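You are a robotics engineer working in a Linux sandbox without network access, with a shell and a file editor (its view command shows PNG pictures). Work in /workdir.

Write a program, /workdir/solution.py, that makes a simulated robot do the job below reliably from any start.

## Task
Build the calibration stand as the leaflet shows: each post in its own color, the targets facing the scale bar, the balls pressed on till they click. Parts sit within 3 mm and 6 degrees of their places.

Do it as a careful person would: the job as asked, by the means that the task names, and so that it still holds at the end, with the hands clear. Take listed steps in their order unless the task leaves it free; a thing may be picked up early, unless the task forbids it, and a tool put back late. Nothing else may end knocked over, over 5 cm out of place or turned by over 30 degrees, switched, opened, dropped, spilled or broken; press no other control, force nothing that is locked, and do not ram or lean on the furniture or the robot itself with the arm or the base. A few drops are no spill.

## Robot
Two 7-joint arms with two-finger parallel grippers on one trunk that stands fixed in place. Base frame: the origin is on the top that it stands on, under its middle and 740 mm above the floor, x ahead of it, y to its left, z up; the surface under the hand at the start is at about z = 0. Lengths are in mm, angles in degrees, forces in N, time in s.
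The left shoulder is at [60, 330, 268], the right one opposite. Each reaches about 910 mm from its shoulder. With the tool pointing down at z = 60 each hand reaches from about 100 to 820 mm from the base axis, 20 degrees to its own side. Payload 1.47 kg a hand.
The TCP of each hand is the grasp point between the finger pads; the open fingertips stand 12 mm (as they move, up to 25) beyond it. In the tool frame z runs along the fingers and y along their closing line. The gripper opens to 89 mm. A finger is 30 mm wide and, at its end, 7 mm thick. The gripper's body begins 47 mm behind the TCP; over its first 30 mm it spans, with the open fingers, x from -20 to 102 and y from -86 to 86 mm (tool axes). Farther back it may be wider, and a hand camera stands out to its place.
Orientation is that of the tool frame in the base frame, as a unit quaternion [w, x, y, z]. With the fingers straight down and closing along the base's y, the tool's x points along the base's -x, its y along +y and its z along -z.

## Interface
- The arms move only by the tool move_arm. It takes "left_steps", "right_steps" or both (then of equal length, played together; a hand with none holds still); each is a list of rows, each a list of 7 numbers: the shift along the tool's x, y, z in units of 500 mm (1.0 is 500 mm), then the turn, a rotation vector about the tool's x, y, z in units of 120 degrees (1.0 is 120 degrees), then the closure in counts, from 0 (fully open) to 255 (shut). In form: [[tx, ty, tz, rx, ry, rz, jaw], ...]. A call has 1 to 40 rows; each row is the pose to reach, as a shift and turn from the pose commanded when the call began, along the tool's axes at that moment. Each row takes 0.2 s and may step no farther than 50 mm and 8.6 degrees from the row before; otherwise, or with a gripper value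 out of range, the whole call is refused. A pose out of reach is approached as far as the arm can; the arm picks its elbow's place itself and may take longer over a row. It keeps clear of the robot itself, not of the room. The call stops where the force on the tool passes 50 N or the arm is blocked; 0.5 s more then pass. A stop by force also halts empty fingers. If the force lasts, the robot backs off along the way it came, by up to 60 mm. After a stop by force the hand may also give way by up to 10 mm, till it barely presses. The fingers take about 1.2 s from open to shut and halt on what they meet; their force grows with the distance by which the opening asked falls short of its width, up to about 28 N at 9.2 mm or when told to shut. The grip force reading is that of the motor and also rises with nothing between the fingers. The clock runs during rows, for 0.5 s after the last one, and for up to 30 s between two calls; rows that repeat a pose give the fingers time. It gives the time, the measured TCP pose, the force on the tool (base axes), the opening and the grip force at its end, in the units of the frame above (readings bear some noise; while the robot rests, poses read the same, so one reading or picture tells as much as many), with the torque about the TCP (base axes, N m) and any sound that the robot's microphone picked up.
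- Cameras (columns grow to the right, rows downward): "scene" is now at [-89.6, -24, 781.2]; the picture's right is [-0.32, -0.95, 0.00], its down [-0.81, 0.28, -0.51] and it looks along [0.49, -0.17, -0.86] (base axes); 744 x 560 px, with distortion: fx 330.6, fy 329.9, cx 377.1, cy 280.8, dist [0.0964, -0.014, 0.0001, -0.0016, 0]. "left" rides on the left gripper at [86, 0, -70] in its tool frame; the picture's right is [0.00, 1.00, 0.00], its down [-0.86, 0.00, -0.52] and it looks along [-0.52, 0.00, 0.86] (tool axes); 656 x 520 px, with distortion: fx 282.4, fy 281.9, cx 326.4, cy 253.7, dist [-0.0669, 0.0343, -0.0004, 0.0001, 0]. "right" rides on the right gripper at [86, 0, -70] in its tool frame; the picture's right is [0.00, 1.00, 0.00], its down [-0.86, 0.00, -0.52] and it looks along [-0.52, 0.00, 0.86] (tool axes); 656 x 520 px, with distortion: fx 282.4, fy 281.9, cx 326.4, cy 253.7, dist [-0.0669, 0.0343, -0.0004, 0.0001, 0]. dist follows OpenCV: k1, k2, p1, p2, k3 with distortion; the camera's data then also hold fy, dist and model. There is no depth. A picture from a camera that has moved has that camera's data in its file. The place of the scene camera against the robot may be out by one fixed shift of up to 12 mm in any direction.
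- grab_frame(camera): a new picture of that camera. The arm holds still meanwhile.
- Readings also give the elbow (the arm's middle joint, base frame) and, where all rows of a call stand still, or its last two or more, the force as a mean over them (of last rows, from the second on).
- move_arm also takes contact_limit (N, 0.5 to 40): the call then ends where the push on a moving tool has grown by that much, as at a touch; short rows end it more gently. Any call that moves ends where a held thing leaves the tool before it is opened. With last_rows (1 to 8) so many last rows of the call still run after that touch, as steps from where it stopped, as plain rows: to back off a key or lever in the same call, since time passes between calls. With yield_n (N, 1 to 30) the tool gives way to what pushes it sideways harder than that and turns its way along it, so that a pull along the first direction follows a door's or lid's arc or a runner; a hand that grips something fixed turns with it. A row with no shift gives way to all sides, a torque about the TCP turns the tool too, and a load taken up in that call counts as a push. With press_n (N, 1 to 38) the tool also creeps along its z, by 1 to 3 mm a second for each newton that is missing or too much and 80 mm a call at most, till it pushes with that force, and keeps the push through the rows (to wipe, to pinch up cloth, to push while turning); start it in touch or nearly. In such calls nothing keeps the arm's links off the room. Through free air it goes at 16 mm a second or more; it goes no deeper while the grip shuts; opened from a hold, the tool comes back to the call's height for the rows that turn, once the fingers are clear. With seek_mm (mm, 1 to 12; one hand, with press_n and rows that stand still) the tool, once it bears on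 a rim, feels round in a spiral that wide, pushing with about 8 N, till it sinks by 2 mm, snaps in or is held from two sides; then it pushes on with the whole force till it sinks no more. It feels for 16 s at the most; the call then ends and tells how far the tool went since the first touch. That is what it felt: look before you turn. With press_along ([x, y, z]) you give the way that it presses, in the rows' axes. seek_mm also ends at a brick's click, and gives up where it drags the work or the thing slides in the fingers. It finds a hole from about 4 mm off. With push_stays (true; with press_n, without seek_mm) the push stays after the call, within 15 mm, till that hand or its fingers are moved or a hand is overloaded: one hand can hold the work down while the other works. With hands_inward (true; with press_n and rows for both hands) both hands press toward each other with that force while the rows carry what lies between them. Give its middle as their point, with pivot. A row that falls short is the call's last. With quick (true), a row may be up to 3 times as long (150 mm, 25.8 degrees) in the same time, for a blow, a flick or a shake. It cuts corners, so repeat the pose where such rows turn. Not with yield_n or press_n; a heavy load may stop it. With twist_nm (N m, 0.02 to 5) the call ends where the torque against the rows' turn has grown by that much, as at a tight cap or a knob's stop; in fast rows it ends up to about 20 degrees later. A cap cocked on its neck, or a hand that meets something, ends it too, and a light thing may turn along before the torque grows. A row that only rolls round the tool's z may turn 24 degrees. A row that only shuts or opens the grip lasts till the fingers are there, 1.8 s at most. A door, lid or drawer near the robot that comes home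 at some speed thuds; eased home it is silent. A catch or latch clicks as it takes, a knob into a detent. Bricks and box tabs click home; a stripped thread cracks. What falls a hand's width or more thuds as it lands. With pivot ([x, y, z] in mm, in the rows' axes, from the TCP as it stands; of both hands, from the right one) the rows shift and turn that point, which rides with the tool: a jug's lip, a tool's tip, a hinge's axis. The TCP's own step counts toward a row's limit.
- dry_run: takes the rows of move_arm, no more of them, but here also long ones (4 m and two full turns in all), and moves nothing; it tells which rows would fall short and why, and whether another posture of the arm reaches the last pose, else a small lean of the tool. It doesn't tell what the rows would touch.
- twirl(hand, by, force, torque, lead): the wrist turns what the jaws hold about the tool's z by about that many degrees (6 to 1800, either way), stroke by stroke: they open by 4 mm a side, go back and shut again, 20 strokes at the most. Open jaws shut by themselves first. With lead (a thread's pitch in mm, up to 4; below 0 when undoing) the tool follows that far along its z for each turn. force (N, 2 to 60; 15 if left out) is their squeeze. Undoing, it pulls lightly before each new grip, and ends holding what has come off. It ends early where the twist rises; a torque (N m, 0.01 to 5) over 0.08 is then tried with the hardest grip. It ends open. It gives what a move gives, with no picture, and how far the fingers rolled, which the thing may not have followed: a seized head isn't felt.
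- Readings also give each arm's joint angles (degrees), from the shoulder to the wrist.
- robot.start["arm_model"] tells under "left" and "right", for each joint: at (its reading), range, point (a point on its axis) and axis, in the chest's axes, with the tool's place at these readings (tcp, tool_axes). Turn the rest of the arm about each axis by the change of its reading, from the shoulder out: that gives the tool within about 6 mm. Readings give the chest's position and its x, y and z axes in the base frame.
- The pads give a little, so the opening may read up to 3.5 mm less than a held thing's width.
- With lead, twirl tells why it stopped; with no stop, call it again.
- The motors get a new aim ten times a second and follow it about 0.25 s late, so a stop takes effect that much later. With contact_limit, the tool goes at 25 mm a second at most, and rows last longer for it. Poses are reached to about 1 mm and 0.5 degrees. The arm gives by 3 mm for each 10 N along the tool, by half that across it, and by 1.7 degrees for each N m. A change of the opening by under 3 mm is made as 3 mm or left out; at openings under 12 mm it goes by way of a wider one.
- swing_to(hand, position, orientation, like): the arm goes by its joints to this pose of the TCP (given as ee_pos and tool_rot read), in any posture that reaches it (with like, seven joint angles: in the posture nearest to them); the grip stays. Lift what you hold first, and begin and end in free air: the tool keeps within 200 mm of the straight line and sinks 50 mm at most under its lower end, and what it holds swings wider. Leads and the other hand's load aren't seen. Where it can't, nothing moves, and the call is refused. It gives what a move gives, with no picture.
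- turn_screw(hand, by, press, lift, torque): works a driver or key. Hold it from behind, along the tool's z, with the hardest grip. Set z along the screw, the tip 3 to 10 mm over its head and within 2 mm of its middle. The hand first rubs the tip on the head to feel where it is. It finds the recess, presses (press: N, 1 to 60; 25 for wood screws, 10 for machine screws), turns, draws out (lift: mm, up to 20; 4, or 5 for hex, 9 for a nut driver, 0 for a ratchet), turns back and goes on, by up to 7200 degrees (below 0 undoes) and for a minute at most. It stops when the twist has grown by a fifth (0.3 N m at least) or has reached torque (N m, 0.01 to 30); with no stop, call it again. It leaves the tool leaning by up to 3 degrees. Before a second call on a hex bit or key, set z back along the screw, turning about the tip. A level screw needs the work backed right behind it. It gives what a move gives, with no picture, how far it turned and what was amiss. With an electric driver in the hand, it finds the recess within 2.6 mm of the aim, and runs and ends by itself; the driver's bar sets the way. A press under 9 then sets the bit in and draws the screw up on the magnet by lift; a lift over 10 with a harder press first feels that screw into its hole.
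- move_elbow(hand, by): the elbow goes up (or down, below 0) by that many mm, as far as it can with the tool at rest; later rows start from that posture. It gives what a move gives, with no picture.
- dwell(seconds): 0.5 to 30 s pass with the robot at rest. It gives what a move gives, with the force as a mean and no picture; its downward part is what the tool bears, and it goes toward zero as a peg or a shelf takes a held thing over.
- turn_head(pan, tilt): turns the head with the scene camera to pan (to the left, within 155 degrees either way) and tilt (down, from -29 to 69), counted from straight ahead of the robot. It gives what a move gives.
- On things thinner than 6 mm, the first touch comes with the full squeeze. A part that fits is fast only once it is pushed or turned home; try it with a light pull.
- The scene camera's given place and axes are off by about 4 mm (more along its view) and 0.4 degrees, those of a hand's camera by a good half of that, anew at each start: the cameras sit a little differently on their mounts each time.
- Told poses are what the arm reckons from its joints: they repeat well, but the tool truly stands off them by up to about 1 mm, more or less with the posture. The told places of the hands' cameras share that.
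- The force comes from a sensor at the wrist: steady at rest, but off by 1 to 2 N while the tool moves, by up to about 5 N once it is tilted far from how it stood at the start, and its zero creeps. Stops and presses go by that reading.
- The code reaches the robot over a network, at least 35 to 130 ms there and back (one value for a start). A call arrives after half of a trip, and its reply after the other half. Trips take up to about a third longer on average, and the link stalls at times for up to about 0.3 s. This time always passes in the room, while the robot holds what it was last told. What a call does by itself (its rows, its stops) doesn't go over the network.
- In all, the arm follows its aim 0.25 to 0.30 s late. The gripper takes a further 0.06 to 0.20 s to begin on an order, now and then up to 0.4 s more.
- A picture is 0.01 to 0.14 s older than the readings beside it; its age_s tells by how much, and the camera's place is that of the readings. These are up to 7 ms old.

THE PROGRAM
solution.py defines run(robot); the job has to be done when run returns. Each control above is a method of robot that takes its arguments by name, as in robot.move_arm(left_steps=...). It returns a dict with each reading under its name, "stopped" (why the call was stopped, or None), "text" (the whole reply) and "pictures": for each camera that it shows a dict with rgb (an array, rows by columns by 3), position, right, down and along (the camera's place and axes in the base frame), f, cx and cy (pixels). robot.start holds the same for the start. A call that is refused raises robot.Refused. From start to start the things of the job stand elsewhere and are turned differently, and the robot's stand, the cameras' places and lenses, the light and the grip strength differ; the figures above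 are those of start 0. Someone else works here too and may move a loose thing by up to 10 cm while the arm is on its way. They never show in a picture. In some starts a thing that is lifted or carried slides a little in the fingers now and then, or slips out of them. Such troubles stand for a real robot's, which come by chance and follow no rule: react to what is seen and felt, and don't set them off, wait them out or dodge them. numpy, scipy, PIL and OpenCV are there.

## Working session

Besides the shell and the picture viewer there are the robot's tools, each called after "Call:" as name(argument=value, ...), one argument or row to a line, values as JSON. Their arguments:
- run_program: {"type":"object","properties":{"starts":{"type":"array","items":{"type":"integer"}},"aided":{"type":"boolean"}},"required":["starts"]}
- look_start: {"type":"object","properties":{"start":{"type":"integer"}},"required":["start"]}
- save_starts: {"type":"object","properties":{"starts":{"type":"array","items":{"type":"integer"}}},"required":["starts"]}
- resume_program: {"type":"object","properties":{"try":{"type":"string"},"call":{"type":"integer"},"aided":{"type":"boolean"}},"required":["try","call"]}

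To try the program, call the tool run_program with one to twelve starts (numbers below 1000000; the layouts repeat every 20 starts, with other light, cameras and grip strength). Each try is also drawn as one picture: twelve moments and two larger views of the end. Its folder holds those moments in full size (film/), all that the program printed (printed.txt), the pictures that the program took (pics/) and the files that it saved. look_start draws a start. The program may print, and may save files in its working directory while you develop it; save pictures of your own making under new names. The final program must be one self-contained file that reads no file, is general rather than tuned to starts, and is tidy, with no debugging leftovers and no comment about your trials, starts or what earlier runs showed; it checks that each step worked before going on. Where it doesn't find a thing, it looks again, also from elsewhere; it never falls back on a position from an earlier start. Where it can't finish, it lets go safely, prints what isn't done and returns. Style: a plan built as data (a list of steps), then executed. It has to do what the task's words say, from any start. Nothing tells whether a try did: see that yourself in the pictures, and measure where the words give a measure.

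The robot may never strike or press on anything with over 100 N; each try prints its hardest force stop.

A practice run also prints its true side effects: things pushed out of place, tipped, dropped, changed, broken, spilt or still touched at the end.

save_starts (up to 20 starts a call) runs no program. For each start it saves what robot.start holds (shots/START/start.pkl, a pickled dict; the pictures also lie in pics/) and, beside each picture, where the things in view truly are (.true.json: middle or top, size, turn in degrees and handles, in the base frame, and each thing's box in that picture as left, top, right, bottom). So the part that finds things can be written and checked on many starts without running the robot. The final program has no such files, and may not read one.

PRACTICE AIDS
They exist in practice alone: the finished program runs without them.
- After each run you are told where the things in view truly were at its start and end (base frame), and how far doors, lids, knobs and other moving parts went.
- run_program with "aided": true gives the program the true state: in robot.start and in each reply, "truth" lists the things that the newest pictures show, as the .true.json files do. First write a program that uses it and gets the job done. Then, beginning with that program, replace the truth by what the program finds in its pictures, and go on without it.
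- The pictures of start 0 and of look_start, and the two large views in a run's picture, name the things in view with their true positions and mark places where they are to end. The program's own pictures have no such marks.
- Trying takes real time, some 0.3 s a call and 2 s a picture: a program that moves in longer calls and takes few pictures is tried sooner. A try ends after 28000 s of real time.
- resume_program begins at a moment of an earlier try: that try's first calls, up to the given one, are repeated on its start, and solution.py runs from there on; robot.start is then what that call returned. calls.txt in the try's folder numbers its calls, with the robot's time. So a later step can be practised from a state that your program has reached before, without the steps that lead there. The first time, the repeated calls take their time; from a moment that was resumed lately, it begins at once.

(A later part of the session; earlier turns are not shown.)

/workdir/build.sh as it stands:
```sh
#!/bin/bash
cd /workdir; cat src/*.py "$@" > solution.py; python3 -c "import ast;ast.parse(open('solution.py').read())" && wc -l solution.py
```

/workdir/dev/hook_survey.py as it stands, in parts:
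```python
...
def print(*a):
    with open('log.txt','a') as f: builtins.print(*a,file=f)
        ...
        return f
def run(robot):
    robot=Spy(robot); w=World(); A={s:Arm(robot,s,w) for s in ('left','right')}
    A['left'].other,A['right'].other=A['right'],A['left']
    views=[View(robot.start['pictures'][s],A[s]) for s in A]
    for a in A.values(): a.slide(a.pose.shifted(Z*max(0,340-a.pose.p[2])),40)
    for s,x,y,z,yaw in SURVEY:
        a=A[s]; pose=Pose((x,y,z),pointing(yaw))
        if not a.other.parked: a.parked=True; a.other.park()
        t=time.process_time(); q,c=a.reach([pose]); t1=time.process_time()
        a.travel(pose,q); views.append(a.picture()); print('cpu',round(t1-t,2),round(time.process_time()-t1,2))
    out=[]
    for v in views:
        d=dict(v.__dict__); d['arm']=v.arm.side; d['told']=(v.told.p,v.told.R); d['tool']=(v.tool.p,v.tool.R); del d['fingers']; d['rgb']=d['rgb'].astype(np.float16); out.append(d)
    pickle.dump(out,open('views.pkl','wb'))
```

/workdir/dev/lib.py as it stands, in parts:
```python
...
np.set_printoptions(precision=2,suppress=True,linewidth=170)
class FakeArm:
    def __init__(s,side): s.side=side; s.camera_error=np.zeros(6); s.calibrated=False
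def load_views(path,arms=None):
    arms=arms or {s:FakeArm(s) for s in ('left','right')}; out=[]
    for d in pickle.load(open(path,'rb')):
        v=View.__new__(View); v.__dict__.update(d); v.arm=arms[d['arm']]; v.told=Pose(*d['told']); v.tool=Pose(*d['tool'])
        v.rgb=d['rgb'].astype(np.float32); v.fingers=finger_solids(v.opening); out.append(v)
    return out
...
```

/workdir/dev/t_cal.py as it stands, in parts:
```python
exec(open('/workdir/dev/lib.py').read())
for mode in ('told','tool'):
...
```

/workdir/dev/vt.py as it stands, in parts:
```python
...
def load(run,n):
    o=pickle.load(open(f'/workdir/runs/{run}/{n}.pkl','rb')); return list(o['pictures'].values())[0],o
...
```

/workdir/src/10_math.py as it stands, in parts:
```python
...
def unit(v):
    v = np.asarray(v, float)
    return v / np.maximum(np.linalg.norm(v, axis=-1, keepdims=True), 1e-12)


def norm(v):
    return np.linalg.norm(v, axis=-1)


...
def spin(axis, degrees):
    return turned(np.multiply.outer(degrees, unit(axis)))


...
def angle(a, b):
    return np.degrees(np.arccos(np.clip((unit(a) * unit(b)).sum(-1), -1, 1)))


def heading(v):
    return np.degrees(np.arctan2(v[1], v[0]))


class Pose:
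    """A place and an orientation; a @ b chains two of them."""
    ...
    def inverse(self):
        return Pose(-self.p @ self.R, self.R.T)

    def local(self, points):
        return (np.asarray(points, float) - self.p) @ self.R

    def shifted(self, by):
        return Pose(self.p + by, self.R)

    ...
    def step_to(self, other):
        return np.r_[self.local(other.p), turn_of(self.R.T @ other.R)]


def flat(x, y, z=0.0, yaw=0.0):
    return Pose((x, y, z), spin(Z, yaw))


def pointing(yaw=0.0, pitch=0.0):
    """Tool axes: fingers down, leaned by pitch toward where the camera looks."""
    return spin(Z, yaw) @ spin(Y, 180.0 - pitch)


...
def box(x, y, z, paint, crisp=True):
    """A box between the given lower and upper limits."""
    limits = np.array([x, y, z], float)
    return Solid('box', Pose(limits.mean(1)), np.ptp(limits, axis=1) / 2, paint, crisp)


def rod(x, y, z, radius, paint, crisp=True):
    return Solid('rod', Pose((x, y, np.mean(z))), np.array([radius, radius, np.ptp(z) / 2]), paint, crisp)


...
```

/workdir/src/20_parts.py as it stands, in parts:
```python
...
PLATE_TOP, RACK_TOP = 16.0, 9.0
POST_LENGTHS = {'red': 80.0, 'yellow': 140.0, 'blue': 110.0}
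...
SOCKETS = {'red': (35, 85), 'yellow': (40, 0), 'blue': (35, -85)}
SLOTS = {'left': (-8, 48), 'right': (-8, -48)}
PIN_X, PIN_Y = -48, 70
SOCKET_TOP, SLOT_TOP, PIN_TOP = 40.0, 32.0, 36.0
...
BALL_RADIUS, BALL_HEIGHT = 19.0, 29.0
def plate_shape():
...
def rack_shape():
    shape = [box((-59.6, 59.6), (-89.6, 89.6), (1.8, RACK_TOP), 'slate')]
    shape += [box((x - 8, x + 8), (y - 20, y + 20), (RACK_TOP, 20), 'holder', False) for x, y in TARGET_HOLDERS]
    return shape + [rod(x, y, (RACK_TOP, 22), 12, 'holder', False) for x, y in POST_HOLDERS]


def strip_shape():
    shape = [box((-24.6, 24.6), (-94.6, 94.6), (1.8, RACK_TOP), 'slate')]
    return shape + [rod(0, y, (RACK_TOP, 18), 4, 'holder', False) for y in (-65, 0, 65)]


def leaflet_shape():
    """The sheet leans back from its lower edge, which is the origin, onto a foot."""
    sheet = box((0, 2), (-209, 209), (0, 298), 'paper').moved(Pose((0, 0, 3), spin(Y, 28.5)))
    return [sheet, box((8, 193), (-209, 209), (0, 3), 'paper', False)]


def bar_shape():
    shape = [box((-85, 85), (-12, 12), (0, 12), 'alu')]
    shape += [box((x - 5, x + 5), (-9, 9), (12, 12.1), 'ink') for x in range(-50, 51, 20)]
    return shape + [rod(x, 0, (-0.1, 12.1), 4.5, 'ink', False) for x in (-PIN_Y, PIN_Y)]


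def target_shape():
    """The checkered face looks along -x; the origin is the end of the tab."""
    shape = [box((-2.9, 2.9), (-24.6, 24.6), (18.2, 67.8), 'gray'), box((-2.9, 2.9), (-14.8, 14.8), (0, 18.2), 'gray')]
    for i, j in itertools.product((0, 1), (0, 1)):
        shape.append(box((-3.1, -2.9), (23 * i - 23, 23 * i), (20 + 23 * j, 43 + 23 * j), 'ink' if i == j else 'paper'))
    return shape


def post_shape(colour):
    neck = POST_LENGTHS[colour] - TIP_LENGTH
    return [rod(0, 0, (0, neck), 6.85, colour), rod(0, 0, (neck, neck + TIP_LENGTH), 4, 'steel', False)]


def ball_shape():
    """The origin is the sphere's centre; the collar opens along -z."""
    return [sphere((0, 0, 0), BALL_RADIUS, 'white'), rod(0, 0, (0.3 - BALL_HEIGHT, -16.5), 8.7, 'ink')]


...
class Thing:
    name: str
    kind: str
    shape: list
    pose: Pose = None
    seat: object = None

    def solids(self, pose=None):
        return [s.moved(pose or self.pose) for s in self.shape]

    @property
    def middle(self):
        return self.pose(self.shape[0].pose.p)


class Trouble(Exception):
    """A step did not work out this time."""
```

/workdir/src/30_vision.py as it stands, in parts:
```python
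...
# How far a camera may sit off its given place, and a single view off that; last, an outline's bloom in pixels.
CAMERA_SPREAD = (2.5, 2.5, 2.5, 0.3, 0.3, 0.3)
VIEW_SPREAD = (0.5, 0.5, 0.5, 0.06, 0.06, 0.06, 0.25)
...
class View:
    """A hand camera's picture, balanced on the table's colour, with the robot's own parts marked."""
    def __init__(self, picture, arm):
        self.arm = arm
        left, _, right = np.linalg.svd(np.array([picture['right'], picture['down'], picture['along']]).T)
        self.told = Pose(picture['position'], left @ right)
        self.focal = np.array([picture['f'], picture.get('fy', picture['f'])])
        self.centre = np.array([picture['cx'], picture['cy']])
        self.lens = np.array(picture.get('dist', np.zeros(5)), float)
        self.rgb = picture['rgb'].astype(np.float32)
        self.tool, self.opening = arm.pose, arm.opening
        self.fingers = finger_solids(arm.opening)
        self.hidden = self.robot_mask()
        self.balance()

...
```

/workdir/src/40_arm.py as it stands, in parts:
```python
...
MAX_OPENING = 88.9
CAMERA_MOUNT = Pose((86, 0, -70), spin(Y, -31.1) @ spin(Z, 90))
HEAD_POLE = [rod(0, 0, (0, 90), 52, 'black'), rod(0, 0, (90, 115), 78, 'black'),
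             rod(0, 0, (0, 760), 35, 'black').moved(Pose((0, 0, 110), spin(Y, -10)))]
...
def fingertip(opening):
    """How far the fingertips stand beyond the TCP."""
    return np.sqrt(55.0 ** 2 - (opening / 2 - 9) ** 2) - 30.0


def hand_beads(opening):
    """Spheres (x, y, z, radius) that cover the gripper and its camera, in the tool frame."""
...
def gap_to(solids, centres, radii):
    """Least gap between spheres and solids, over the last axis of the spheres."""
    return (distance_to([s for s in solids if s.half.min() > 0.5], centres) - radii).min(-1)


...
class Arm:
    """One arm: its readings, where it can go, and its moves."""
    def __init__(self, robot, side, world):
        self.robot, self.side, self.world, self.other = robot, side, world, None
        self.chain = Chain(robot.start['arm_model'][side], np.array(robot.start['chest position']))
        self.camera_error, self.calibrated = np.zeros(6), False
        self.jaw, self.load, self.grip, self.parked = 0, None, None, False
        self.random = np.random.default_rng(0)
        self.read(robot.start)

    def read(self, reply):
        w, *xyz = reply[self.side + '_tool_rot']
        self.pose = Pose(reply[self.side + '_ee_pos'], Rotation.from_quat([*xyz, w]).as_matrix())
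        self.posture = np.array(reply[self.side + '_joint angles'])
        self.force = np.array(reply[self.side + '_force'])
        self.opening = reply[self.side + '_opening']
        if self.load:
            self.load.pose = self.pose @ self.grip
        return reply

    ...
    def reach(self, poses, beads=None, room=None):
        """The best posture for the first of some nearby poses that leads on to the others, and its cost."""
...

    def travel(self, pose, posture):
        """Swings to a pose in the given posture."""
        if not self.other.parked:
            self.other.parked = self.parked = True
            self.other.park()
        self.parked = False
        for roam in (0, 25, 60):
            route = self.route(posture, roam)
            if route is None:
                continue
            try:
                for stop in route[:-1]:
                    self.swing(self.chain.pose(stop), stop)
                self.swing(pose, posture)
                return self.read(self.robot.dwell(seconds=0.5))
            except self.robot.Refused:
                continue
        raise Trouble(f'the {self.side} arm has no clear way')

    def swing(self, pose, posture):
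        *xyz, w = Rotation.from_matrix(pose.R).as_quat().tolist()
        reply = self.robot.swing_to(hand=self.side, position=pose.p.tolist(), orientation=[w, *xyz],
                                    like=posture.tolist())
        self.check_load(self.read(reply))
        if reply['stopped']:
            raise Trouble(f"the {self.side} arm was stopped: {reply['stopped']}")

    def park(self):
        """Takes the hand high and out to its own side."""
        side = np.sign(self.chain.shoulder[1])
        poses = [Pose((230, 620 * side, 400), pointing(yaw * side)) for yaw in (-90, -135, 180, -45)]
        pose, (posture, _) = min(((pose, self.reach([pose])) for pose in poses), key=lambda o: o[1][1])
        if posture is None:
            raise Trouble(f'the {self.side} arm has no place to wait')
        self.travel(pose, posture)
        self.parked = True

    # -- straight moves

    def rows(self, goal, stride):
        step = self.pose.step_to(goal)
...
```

```bash
cd /workdir && python3 - <<'E'
s=open('src/30_vision.py').read()
s=s.replace('''        left, _, right = np.linalg.svd(np.array([picture['right'], picture['down'], picture['along']]).T)
        self.told = Pose(picture['position'], left @ right)
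''','''        self.told = arm.pose @ arm.mount
''')
s=s.replace("CAMERA_SPREAD = (2.5, 2.5, 2.5, 0.3, 0.3, 0.3)","CAMERA_SPREAD = (2.0, 2.0, 4.0, 0.3, 0.3, 0.3)")
open('src/30_vision.py','w').write(s)

s=open('src/40_arm.py').read()
s=s.replace("CAMERA_MOUNT = Pose((86, 0, -70), spin(Y, -31.1) @ spin(Z, 90))\n","")
s=s.replace('''        self.random = np.random.default_rng(0)
        self.read(robot.start)
''','''        self.held_opening = 0.0
        self.random = np.random.default_rng(0)
        self.read(robot.start)
        camera = robot.start['pictures'][side]
        axes = Rotation.from_matrix(np.array([camera['right'], camera['down'], camera['along']]).T).as_matrix()
        self.mount = self.pose.inverse() @ Pose(camera['position'], axes)
''')
a=s.index("    def travel(self, pose, posture):")
s=s[:a]+'''    def travel(self, pose, posture):
        """Swings to a pose in the given posture."""
        for roam in (0, 25, 60):
            route = self.route(posture, roam)
            if route is None:
                continue
            try:
                for stop in route[:-1]:
                    self.swing(self.chain.pose(stop), stop)
                self.swing(pose, posture)
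                return self.settle(self.robot.dwell(seconds=0.5))
            except self.robot.Refused:
                continue
        raise Trouble(f'the {self.side} arm has no clear way')

    def swing(self, pose, posture):
        *xyz, w = Rotation.from_matrix(pose.R).as_quat().tolist()
        reply = self.settle(self.robot.swing_to(hand=self.side, position=pose.p.tolist(), orientation=[w, *xyz],
                                                like=posture.tolist()))
        if reply['stopped']:
            raise Trouble(f"the {self.side} arm was stopped: {reply['stopped']}")

    def park(self):
        """Takes the hand high and out to its own side."""
        if self.parked:
            return
        side = np.sign(self.chain.shoulder[1])
        poses = [Pose((230, 620 * side, 400), pointing(yaw * side)) for yaw in (-90, -135, 180, -45)]
        pose, (posture, _) = min(((pose, self.reach([pose])) for pose in poses), key=lambda o: o[1][1])
        if posture is None:
            raise Trouble(f'the {self.side} arm has no place to wait')
        self.travel(pose, posture)
        self.parked = True

    # -- straight moves

    def rows(self, goal, stride):
        step = self.pose.step_to(goal)
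        count = int(np.clip(max(np.ceil(norm(step[:3]) / stride), np.ceil(norm(step[3:]) / 5)), 1, 38))
        row = np.r_[step[:3] / 500, step[3:] / 120]
        return [[*(row * min(k / count, 1)).tolist(), self.jaw] for k in range(1, count + 3)]

    def play(self, rows, **options):
        return self.settle(self.robot.move_arm(**{self.side + '_steps': rows}, **options))

    def can_slide(self, goal):
        return 'short' not in self.robot.dry_run(**{self.side + '_steps': self.rows(goal, 40)})['text']

    def slide(self, goal, stride=20.0, **options):
        """Moves the tool straight to a pose and lets it settle."""
        return self.play(self.rows(goal, stride), **options)

    def stay(self, count, **options):
        return self.play([[0.0] * 6 + [self.jaw]] * count, **options)

    def set_opening(self, opening):
        jaw = int(np.clip(round(255 * (1 - opening / MAX_OPENING)), 0, 255))
        if jaw != self.jaw:
            self.jaw = jaw
            self.stay(3)

    def settle(self, reply):
        """Takes in a move's readings and notices when the load is gone."""
        self.parked = False
        self.read(reply)
        if self.load and self.opening < self.held_opening - 4:
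            part, self.load = self.load, None
            part.lost = True
            raise Trouble(f'the {part.name} slipped out of the fingers')
        return reply

    def picture(self):
        return View(self.robot.grab_frame(camera=self.side)['pictures'][self.side], self)
'''
open('src/40_arm.py','w').write(s)

s=open('src/20_parts.py').read()
s=s.replace('''    seat: object = None
''','''    seated: bool = False
    lost: bool = False
''')
open('src/20_parts.py','w').write(s)
s=open('dev/lib.py').read()
s=s.replace("class FakeArm","CAMERA_MOUNT = Pose((86, 0, -70), spin(Y, -31.1) @ spin(Z, 90))\nclass FakeArm")
s=s.replace("v.tool=Pose(*d['tool'])","v.tool=Pose(*d['tool']); v.told=v.tool@CAMERA_MOUNT if 'mount' not in d else v.told")
open('dev/lib.py','w').write(s)
E
cat > src/50_world.py <<'E'


# ---------------------------------------------------------------- what stands where

TABLE = box((-2000, 2000), (-2000, 2000), (-100, 0), 'wood')
WALL = box((780, 900), (-2000, 2000), (0, 2000), 'wood')
UNSEEN = box((230, 800), (-900, 900), (0, 275), 'wood')


class World:
    """The things on the table, as last seen."""

    def __init__(self):
        self.plate = Thing('plate', 'plate', plate_shape())
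        self.rack = Thing('rack', 'rack', rack_shape())
        self.strip = Thing('peg strip', 'strip', strip_shape())
        self.leaflet = Thing('leaflet', 'leaflet', leaflet_shape())
        self.parts = [Thing('scale bar', 'bar', bar_shape())]
        self.parts += [Thing(f'{colour} post', 'post', post_shape(colour)) for colour in SOCKETS]
        self.parts += [Thing('target', 'target', target_shape()) for _ in SLOTS]
        self.parts += [Thing('ball', 'ball', ball_shape()) for _ in SOCKETS]
        self.things = [self.leaflet, self.plate, self.rack, self.strip] + self.parts
        self.clutter = [UNSEEN]

    def solids(self, skip=None):
        return [s for t in self.things if t.pose and t is not skip and not t.lost for s in t.solids()]

    def room(self, skip=None):
        """All that an arm has to keep clear of."""
        return [TABLE, WALL] + self.clutter + self.solids(skip)

    def floor_under(self, point):
        """The height of the table or of the board that lies on it there."""
        for board, top in ((self.plate, PLATE_TOP), (self.rack, RACK_TOP), (self.strip, RACK_TOP)):
            if board.pose and (np.abs(board.pose.local(point))[:2] < board.shape[0].half[:2]).all():
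                return top
        return 0.0

    def move_plate(self, pose):
        change = pose @ self.plate.pose.inverse()
        for thing in [self.plate] + [p for p in self.parts if p.seated]:
            thing.pose = change @ thing.pose
E
cat > src/60_grasp.py <<'E'


# ---------------------------------------------------------------- choosing how to carry a part

HOVER = 65.0
PITCHES = (0, -12, 12, -24, 24, -35, 35, -45, 45, -56, 56)


def holds(part):
    """Where a part can be held: the point, the closing axis (None if round), the width, the bite and a cost."""
    if part.kind == 'bar':
        return [((x, 0, 6), axis, width, 12, abs(x) / 25) for x in (0, -20, 20, -40, 40)
                for axis, width in ((Y, 24), (Z, 12))]
    if part.kind == 'target':
        return [((0, 0, 52), Y, 49.2, 14, 0), ((0, 0, 52), X, 6, 14, 2.5)]
    if part.kind == 'post':
        return [((0, 0, 2 * part.shape[0].half[2] - 18), None, 14, 18, 0)]
    return [((0, 0, 0), None, 38, 13, 0)]


def closing_lines(part, axis):
    if axis is not None:
        line = part.pose.R @ axis
        return [line, -line] if abs(line[2]) < 0.3 else []
    axis = part.pose.R[:, 2]
    if abs(axis[2]) > 0.98:
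        return unit(np.cross(axis, spin(Z, np.arange(0, 360, 15)) @ X))
    return [unit(np.cross(axis, Z)) * side for side in (-1, 1)]


@dataclass
class Grasp:
    tool: Pose
    point: np.ndarray
    width: float
    opening: float
    cost: float


def grasps(part, world):
    """Tool poses that close on a part from above, with the fingertips just clear of what it lies on."""
    for point, axis, width, bite, cost in holds(part):
        at, tip = part.pose(point), fingertip(width)
        allowed = at[2] - world.floor_under(at) - 1.7
        for line, pitch in itertools.product(closing_lines(part, axis), PITCHES):
            down = unit(line[2] * line - Z)
            R = np.c_[np.cross(line, down), line, down] @ spin(Y, -pitch)
            corner = np.array([15.5 * np.clip(pitch / 12, -1, 1), 0, tip])
            inward = np.array([0, 0, tip - bite]) - corner
            contact = corner + inward * np.clip(allowed / (R @ inward)[2], 0, 1)
            for play, price in ((8, 0), (4, 1)):
                yield Grasp(Pose(at - R @ contact, R), contact, width, width + 2 * play,
                            cost + price + (pitch / 25) ** 2)


def crowding(tool, beads, room):
    """The cost of how near the hand comes to things on its way down to a pose."""
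    centres = tool(beads[:, :3]) + np.array([0, 12, 30, HOVER])[:, None, None] * Z
    near = [s for s in room if s.half.min() > 0.5 and s.distance(tool.p) < 260]
    gaps = np.array([(s.distance(centres) - beads[:, 3]).min() for s in near])
    return np.inf if gaps.min() < 0.8 else (np.maximum(0, 7 - gaps) ** 2).sum() / 12


@dataclass
class Carry:
    arm: Arm
    grasp: Grasp
    goal: Pose
    cost: float


def plan_carry(arm, part, goals, lift, shunned):
    """The cheapest way for one arm to bring a part to one of some goals; lift is the height it arrives at."""
    world, known = arm.world, {}
    room = world.room(part)

    def cost_at(tool, opening, height):
        key = (opening, height, *np.round(tool.p), *np.round(tool.R.ravel(), 2))
        if key not in known:
            beads = hand_beads(opening)
            known[key] = crowding(tool, beads, room)
            if known[key] < np.inf:
                known[key] += arm.reach([tool.shifted(height * Z), tool], beads, room)[1]
        return known[key]

    pairs = []
    for grasp in grasps(part, world):
        if any(side == arm.side and norm(tool.step_to(grasp.tool)) < 10 for side, tool in shunned):
            continue
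        grip = part.pose.inverse() @ grasp.tool
        leans = angle(np.array([goal.R for goal in goals]) @ grip.R[:, 2], -Z)
        pairs += [(grasp.cost + (lean / 25) ** 2, grasp, grip, goal) for lean, goal in zip(leans, goals) if lean < 60]
    best = None
    for cost, grasp, grip, goal in sorted(pairs, key=lambda pair: pair[0]):
        if best and cost > best.cost - 0.5:
            break
        cost += cost_at(grasp.tool, grasp.opening, HOVER)
        if cost < (best.cost if best else np.inf):
            cost += cost_at(goal @ grip, grasp.opening, lift)
            if cost < (best.cost if best else np.inf):
                best = Carry(arm, grasp, goal, cost)
    return best
E
cat > src/70_build.py <<'E'


# ---------------------------------------------------------------- the job

@dataclass
class Step:
    """Put a part on its seat, given in the plate's frame; it is guided over its last `depth` mm."""
    title: str
    part: str
    seat: Pose
    depth: float
    turns: tuple = (0,)
    press: float = 0.0


ANY_TURN = tuple(range(0, 360, 15))
PLAN = [Step('scale bar on its pins', 'scale bar', flat(PIN_X, 0, PLATE_TOP, 90), PIN_TOP - PLATE_TOP, (0, 180))]
PLAN += [Step(f'target in the {side} slot, facing the bar', 'target', flat(*SLOTS[side], PLATE_TOP),
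              SLOT_TOP - PLATE_TOP) for side in ('right', 'left')]
PLAN += [Step(f'{colour} post in its socket', f'{colour} post', flat(*SOCKETS[colour], PLATE_TOP),
              SOCKET_TOP - PLATE_TOP, ANY_TURN) for colour in ('yellow', 'blue', 'red')]
PLAN += [Step(f'ball on the {colour} post', 'ball',
              flat(*SOCKETS[colour], PLATE_TOP + POST_LENGTHS[colour] - TIP_LENGTH + BALL_HEIGHT),
              TIP_LENGTH, ANY_TURN, press=26) for colour in ('red', 'blue', 'yellow')]

ON_SUPPORT = (6, 6, 0.3, 0.2, 0.2, 6)


class Builder:
    def __init__(self, robot):
        self.world = World()
        self.arms = [Arm(robot, side, self.world) for side in ('left', 'right')]
        self.arms[0].other, self.arms[1].other = self.arms[::-1]
        self.shunned = []

    # -- looking

    def viewpoints(self, arm, point, distance):
        """Poses, with their postures, from which the hand's camera sees a point well; the easiest come first."""
        found = []
        for yaw, pitch in itertools.product(range(0, 360, 30), (0, 15, -15)):
            R = pointing(yaw, pitch)
            pose = Pose(point - R @ (arm.mount.p + distance * (spin(Y, -17) @ Z)), R)
            beads = arm.beads()
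            if gap_to(self.world.room(), pose(beads[:, :3]), beads[:, 3]) > 25:
                posture, cost = arm.reach([pose])
                if posture is not None:
                    found.append((cost + abs(pitch) / 15, pose, posture))
        return [entry[1:] for entry in sorted(found, key=lambda entry: entry[0])]

    def look_round(self, arm, point, distances):
        """Pictures of a point, each from another side."""
        arm.other.park()
        arm.set_opening(MAX_OPENING)
        sides = []
        for distance in distances:
            options = self.viewpoints(arm, point, distance)
            if options:
                pose, posture = max(options[:16], key=lambda option: min(
                    [angle(option[0].R[:, 0], side) for side in sides] + [100]))
                arm.travel(pose, posture)
                sides.append(pose.R[:, 0])
                yield arm.picture()

    def calibrate(self, arm):
        """Works out how the hand's camera really sits, from views of the plate."""
        plate = self.world.plate
        views = list(self.look_round(arm, plate.middle, (300, 220, 220, 260)))
        match = fit(plate, views, self.world.solids(plate), (5, 5, 0.01, 0.01, 0.01, 3), (8, 5, 3, 2, 1, 1),
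                    calibrate=True)
        note('calibrate', arm.side, match, arm.camera_error)
        if match.share < 0.5:
            raise Trouble('the plate is not where it was')
        self.world.move_plate(match.pose)
        arm.calibrated = True

    def sight(self, thing, view, spread, reaches=(7, 4, 2.5, 1.5, 1), frame=None):
        match = fit(thing, [view], self.world.solids(thing), spread, reaches, frame=frame)
        note('sight', thing, view, match)
        return match

    # -- one part

    def choose(self, step, goals):
        parts = [p for p in self.world.parts if p.name == step.part and not p.seated and not p.lost]
        for part in sorted(parts, key=lambda p: norm(p.middle - goals[0].p)):
            arms = sorted(self.arms, key=lambda a: norm(a.chain.shoulder - part.middle - Y * (120 if part.kind in ('post', 'target') else -60)))
            for arm in arms:
                arm.other.park()
                carry = plan_carry(arm, part, goals, step.depth + 30, self.shunned)
                if carry:
                    return part, carry
        raise Trouble(f'no way to take the {step.part}')

    def pick(self, part, carry):
        arm, grasp = carry.arm, carry.grasp
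        grip = grasp.tool.inverse() @ part.pose
        arm.set_opening(grasp.opening)
        hover = grasp.tool.shifted(HOVER * Z)
        posture, _ = arm.reach([hover, grasp.tool], room=self.world.room(part))
        arm.travel(hover, posture)
        match = self.sight(part, arm.picture(), ON_SUPPORT)
        if match.share < 0.45:
            part.lost = True
            raise Trouble(f'the {part.name} is not where it was')
        part.pose = match.pose
        tool = part.pose @ grip.inverse()
        if not arm.can_slide(tool):
            self.shunned.append((arm.side, grasp.tool))
            raise Trouble(f'the {part.name} is out of reach this way')
        arm.slide(tool.shifted(45 * Z))
        if arm.slide(tool, 5, contact_limit=8)['stopped'] and norm(arm.pose.p - tool.p) > 2.5:
            arm.slide(hover)
            part.lost = True
            raise Trouble(f'the fingers met something above the {part.name}')
        arm.set_opening(0)
        match = self.sight(part, arm.picture(), (3, 3, 0.3, 0.3, 0.3, 4), (4, 2.5, 1.5, 1))
        if abs(arm.opening - grasp.width + 1.5) > 4:
            arm.set_opening(grasp.opening)
            arm.slide(hover)
            part.lost = True
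            raise Trouble(f'the fingers missed the {part.name}')
        part.pose = match.pose
        arm.load, arm.grip, arm.held_opening = part, arm.pose.inverse() @ part.pose, arm.opening
        arm.slide(arm.pose.shifted(HOVER * Z), 10)

    def aim(self, arm, step, carry):
        """Looks at the part in the fingers and at the plate, and gives the tool's pose that seats the part."""
        part, plate, view = arm.load, self.world.plate, arm.picture()
        match = self.sight(plate, view, (3, 3, 0.3, 0.05, 0.05, 1.5), (4, 2.5, 1.5, 1))
        if match.share > 0.5 and match.seen > 60:
            self.world.move_plate(match.pose)
        match = self.sight(part, view, (1, 1, 3, 1, 3, 1), (6, 4, 2.5, 1.5, 1), frame=arm.pose @ Pose(carry.grasp.point))
        if match.share > 0.45:
            part.pose, arm.grip = match.pose, arm.pose.inverse() @ match.pose
        seat = plate.pose @ step.seat
        if len(step.turns) > 2:
            axis = np.cross(part.pose.R[:, 2], Z)
            goal = Pose(seat.p, spin(axis, angle(part.pose.R[:, 2], Z)) @ part.pose.R)
        else:
            goal = min((seat @ flat(0, 0, 0, turn) for turn in step.turns),
                       key=lambda pose: norm(pose.step_to(part.pose)[3:]))
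        return goal @ arm.grip.inverse()

    def place(self, step, carry):
        arm = carry.arm
        part, tool = arm.load, carry.goal @ arm.grip.inverse()
        above = tool.shifted((step.depth + 30) * Z)
        posture, _ = arm.reach([above, tool])
        if posture is None:
            raise Trouble('no posture')
        arm.travel(above, posture)
        tool = self.aim(arm, step, carry)
        arm.slide(tool.shifted((step.depth + 8) * Z), 8, contact_limit=6)
        tool = self.aim(arm, step, carry)
        arm.slide(tool.shifted((step.depth + 4) * Z), 8, contact_limit=6)
        reply = arm.slide(tool.shifted(-1.5 * Z), 2.5, contact_limit=6)
        note('insert', arm.pose.p - tool.p, arm.force, reply['text'][:0])
        if step.press:
            reply = arm.stay(10, press_n=step.press, press_along=(-arm.pose.R[2]).tolist())
            note('press', arm.pose.p - tool.p, arm.force)
        elif arm.pose.p[2] - tool.p[2] > 2:
            reply = arm.stay(5, press_n=10, seek_mm=4, press_along=(-arm.pose.R[2]).tolist())
            note('seek', arm.pose.p - tool.p, arm.force)
        arm.load = None
        arm.set_opening(carry.grasp.opening)
        part.pose, part.seated = tool @ arm.grip, True
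        arm.slide(arm.pose.shifted(HOVER * Z), 15)
        self.sight(part, arm.picture(), (2, 2, 3, 2, 2, 2))

    def perform(self, step):
        goals = [self.world.plate.pose @ step.seat @ flat(0, 0, 0, turn) for turn in step.turns]
        part, carry = self.choose(step, goals)
        note('carry', step.title, carry.arm.side, carry.grasp.tool, carry.goal @ part.pose.inverse() @ carry.grasp.tool, round(carry.cost, 1))
        if not carry.arm.calibrated:
            self.calibrate(carry.arm)
        self.pick(part, carry)
        self.place(step, carry)
E
cat > dev/spy.py <<'E'


import pickle,time,builtins,traceback,re
np.set_printoptions(precision=2,suppress=True,linewidth=200)
SHOTS=[]
def show(a):
    if isinstance(a,Pose): return f'{a.p} z{a.R[:,2]} yaw{heading(a.R[:,0]):.1f}'
    if isinstance(a,Match): return f'{show(a.pose)} seen {a.seen} share {a.share:.2f}'
    if isinstance(a,Thing): return f'{a.name}'
    if isinstance(a,View): return f'#{a.number}'
    return str(a)
def note(*a):
    with open('log.txt','a') as f:
        extra=''
        if a[0]=='sight': extra=f'  step {a[1].pose.step_to(a[3].pose)}'
        builtins.print(*[show(x) for x in a],extra,file=f)
def pose_t(p): return None if p is None else (p.p,p.R)
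_picture=Arm.picture
def picture(self):
    v=_picture(self); v.number=self.robot.n
    d={k:x for k,x in v.__dict__.items() if k not in('fingers','tones')}; d['arm']=self.side; d['told']=pose_t(v.told); d['tool']=pose_t(v.tool); d['mount']=1
    d['rgb']=np.clip(v.rgb*.8+.5,0,255).astype(np.uint8); d['gain']=1/.8; d['hidden']=np.packbits(v.hidden); d['error']=self.camera_error.copy()
    d['world']=[(pose_t(t.pose),t.lost,t.seated) for t in self.world.things]; d['load']=self.load and self.world.things.index(self.load); d['truth']=self.robot.truth
    pickle.dump(d,open(f'view{v.number:03d}.pkl','wb')); return v
Arm.picture=picture
class Spy:
    def __init__(s,r): s.r=r; s.start=r.start; s.Refused=r.Refused; s.last=r.start; s.n=0; s.truth=r.start.get('truth'); s.seen={}
    def __getattr__(s,n):
        def f(**k):
            s.n+=1
            try: o=getattr(s.r,n)(**k)
            except s.r.Refused as e: note('REFUSED',n,e); raise
            h=k.get('hand') or ('left' if 'left_steps' in k else 'right' if 'right_steps' in k else None)
            opts={a:b for a,b in k.items() if a in('contact_limit','press_n','seek_mm','yield_n')}
            if h and 'time' in o and n!='dry_run':
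                rest=[l for l in o['text'].split('\n') if not re.match(r'(time|left_|right_|chest|head)',l)]
                note(f' [{s.n}] t{o["time"]:.0f}',n,h[0],opts or '',o[h+'_ee_pos'],'F',o[h+'_force'],'op',o[h+'_opening'],o[h+'_grip_force'],
                     ('off%.0f'%np.abs(np.array(o[h+'_joint angles'])-k['like']).max()) if 'like' in k else '',*(['STOP:',o['stopped']] if o['stopped'] else []),' | '.join(rest)[:300])
            if n=='dry_run' and 'short' in o['text']: note(' dry',o['text'][:300])
            if o.get('truth'): s.truth=o['truth']
            if 'time' in o: s.last=o
            return o
        return f
E
cat > dev/hook_aided.py <<'E'
def things_of(t): return t['things'] if isinstance(t,dict) else t
def set_from_truth(w,T,only_lost=False):
    for t in things_of(T):
        c=np.array(t['centre'],float); n=t['name']
        def put(names,pose):
            cands=[p for p in w.parts if p.name==names]
            if any(p.pose and not p.lost and norm(p.pose.p-pose.p)<8 for p in cands): return
            for p in cands:
                if p.pose is None or p.lost: p.pose=pose; p.lost=False; note('truth',p,pose,t); return
        if 'plate' in n and not only_lost:
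            w.plate.pose=flat(c[0],c[1]); w.rack.pose=flat(c[0]+20,c[1]+255); w.strip.pose=flat(c[0]+51,c[1]-255)
            w.clutter=[box((540,720),(c[1]-680,c[1]-460),(0,80),'wood'),rod(c[0]+365,c[1]+580,(0,110),50,'wood')]
        elif n=='leaflet' and not only_lost: w.leaflet.pose=flat(c[0],c[1],0,t['yaw']+90)@flat(-97,0)
        elif n=='scale bar': put(n,flat(c[0],c[1],c[2]-6,t['yaw']))
        elif 'post' in n: put(n,flat(c[0],c[1],t['foot_top_z'][0]))
        elif 'target' in n: put('target',flat(c[0],c[1],t['foot_top_z'][0],t['yaw']+90))
        elif 'ball' in n: put('ball',flat(c[0],c[1],c[2]+5))
def run(robot):
    robot=Spy(robot); b=Builder(robot); note('truth0',robot.truth)
    set_from_truth(b.world,robot.truth)
    for a in b.arms: a.slide(a.pose.shifted(Z*max(0,340-a.pose.p[2])),40)
    try:
      for step in PLAN:
        for k in range(3):
            try: b.perform(step); break
            except Trouble as e:
                note('TROUBLE',e); print('TROUBLE',step.title,e)
                for a in b.arms:
                    if not a.parked:
                        if a.load: raise
                        a.set_opening(80); a.slide(a.pose.shifted(Z*40)); a.picture()
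                        robot.grab_frame(camera='scene'); note(robot.truth); set_from_truth(b.world,robot.truth,True)
    except Exception: print(traceback.format_exc())
E
sed -i 's/^def run(robot)/def run(robot)/' dev/hook_aided.py; ./build.sh dev/spy.py dev/hook_aided.py; python3 -c "
import json
for t in json.load(open('/workdir/shots/0/pics/000_scene.true.json'))['things']: print(t['name'],t['centre'],t['yaw'])"
```

```text
1232 solution.py
blue post [380.0, 165.0, 64.0] -90.0
red post [380.0, 105.0, 49.0] -90.0
yellow post [380.0, 45.0, 79.0] -90.0
checkered target [310.0, 145.0, 43.0] -90.0
checkered target [310.0, 65.0, 43.0] -90.0
scale bar [329.0, -564.0, 6.0] 11.0
white ball [468.0, -217.0, 24.0] 122.0
white ball [231.0, -416.0, 24.0] -72.0
white ball [200.0, -216.0, 24.0] 55.0
leaflet [639.0, -266.0, 133.0] -83.0
calibration plate [325.0, -150.0, 20.0] -90.0
```

Call:
run_program(
  starts=[0],
  aided=true,
)

```text
start 0: the program ran to its end; ended at 402 s after 228 calls; force stops 0; side effects: none; picture: runs/007_start0/film.png
truly, at the start (base frame, mm): blue post middle [380.0, 165.0, 64.0], turned -90.0 degrees; red post middle [380.0, 105.0, 49.0], turned -90.0 degrees; yellow post middle [380.0, 45.0, 79.0], turned -90.0 degrees; checkered target middle [310.0, 145.0, 43.0], turned -90.0 degrees; checkered target middle [310.0, 65.0, 43.0], turned -90.0 degrees; scale bar middle [329.0, -564.0, 6.0], turned 11.0 degrees; white ball middle [468.0, -217.0, 24.0], turned 122.0 degrees; white ball middle [231.0, -416.0, 24.0], turned -72.0 degrees; white ball middle [200.0, -216.0, 24.0], turned 55.0 degrees; leaflet middle [639.0, -266.0, 133.0], turned -83.0 degrees; calibration plate middle [325.0, -150.0, 20.0], turned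 -90.0 degrees
truly, at the end (base frame, mm): blue post middle [358.0, -236.0, 73.0], turned -87.0 degrees; red post middle [358.0, -66.0, 58.0], turned -92.0 degrees; yellow post middle [363.0, -151.0, 88.0], turned -92.0 degrees; checkered target middle [315.0, -103.0, 52.0], turned -90.0 degrees; checkered target middle [315.0, -200.0, 52.0], turned -90.0 degrees; scale bar middle [275.0, -151.0, 24.0], turned 90.0 degrees; white ball middle [358.0, -66.0, 112.0], turned 150.0 degrees; white ball middle [363.0, -151.0, 172.0], turned -164.0 degrees; white ball middle [358.0, -236.0, 142.0], turned -76.0 degrees; calibration plate middle [323.0, -151.0, 20.0], turned -90.0 degrees; leaflet middle [639.0, -266.0, 133.0], turned -83.0 degrees
```

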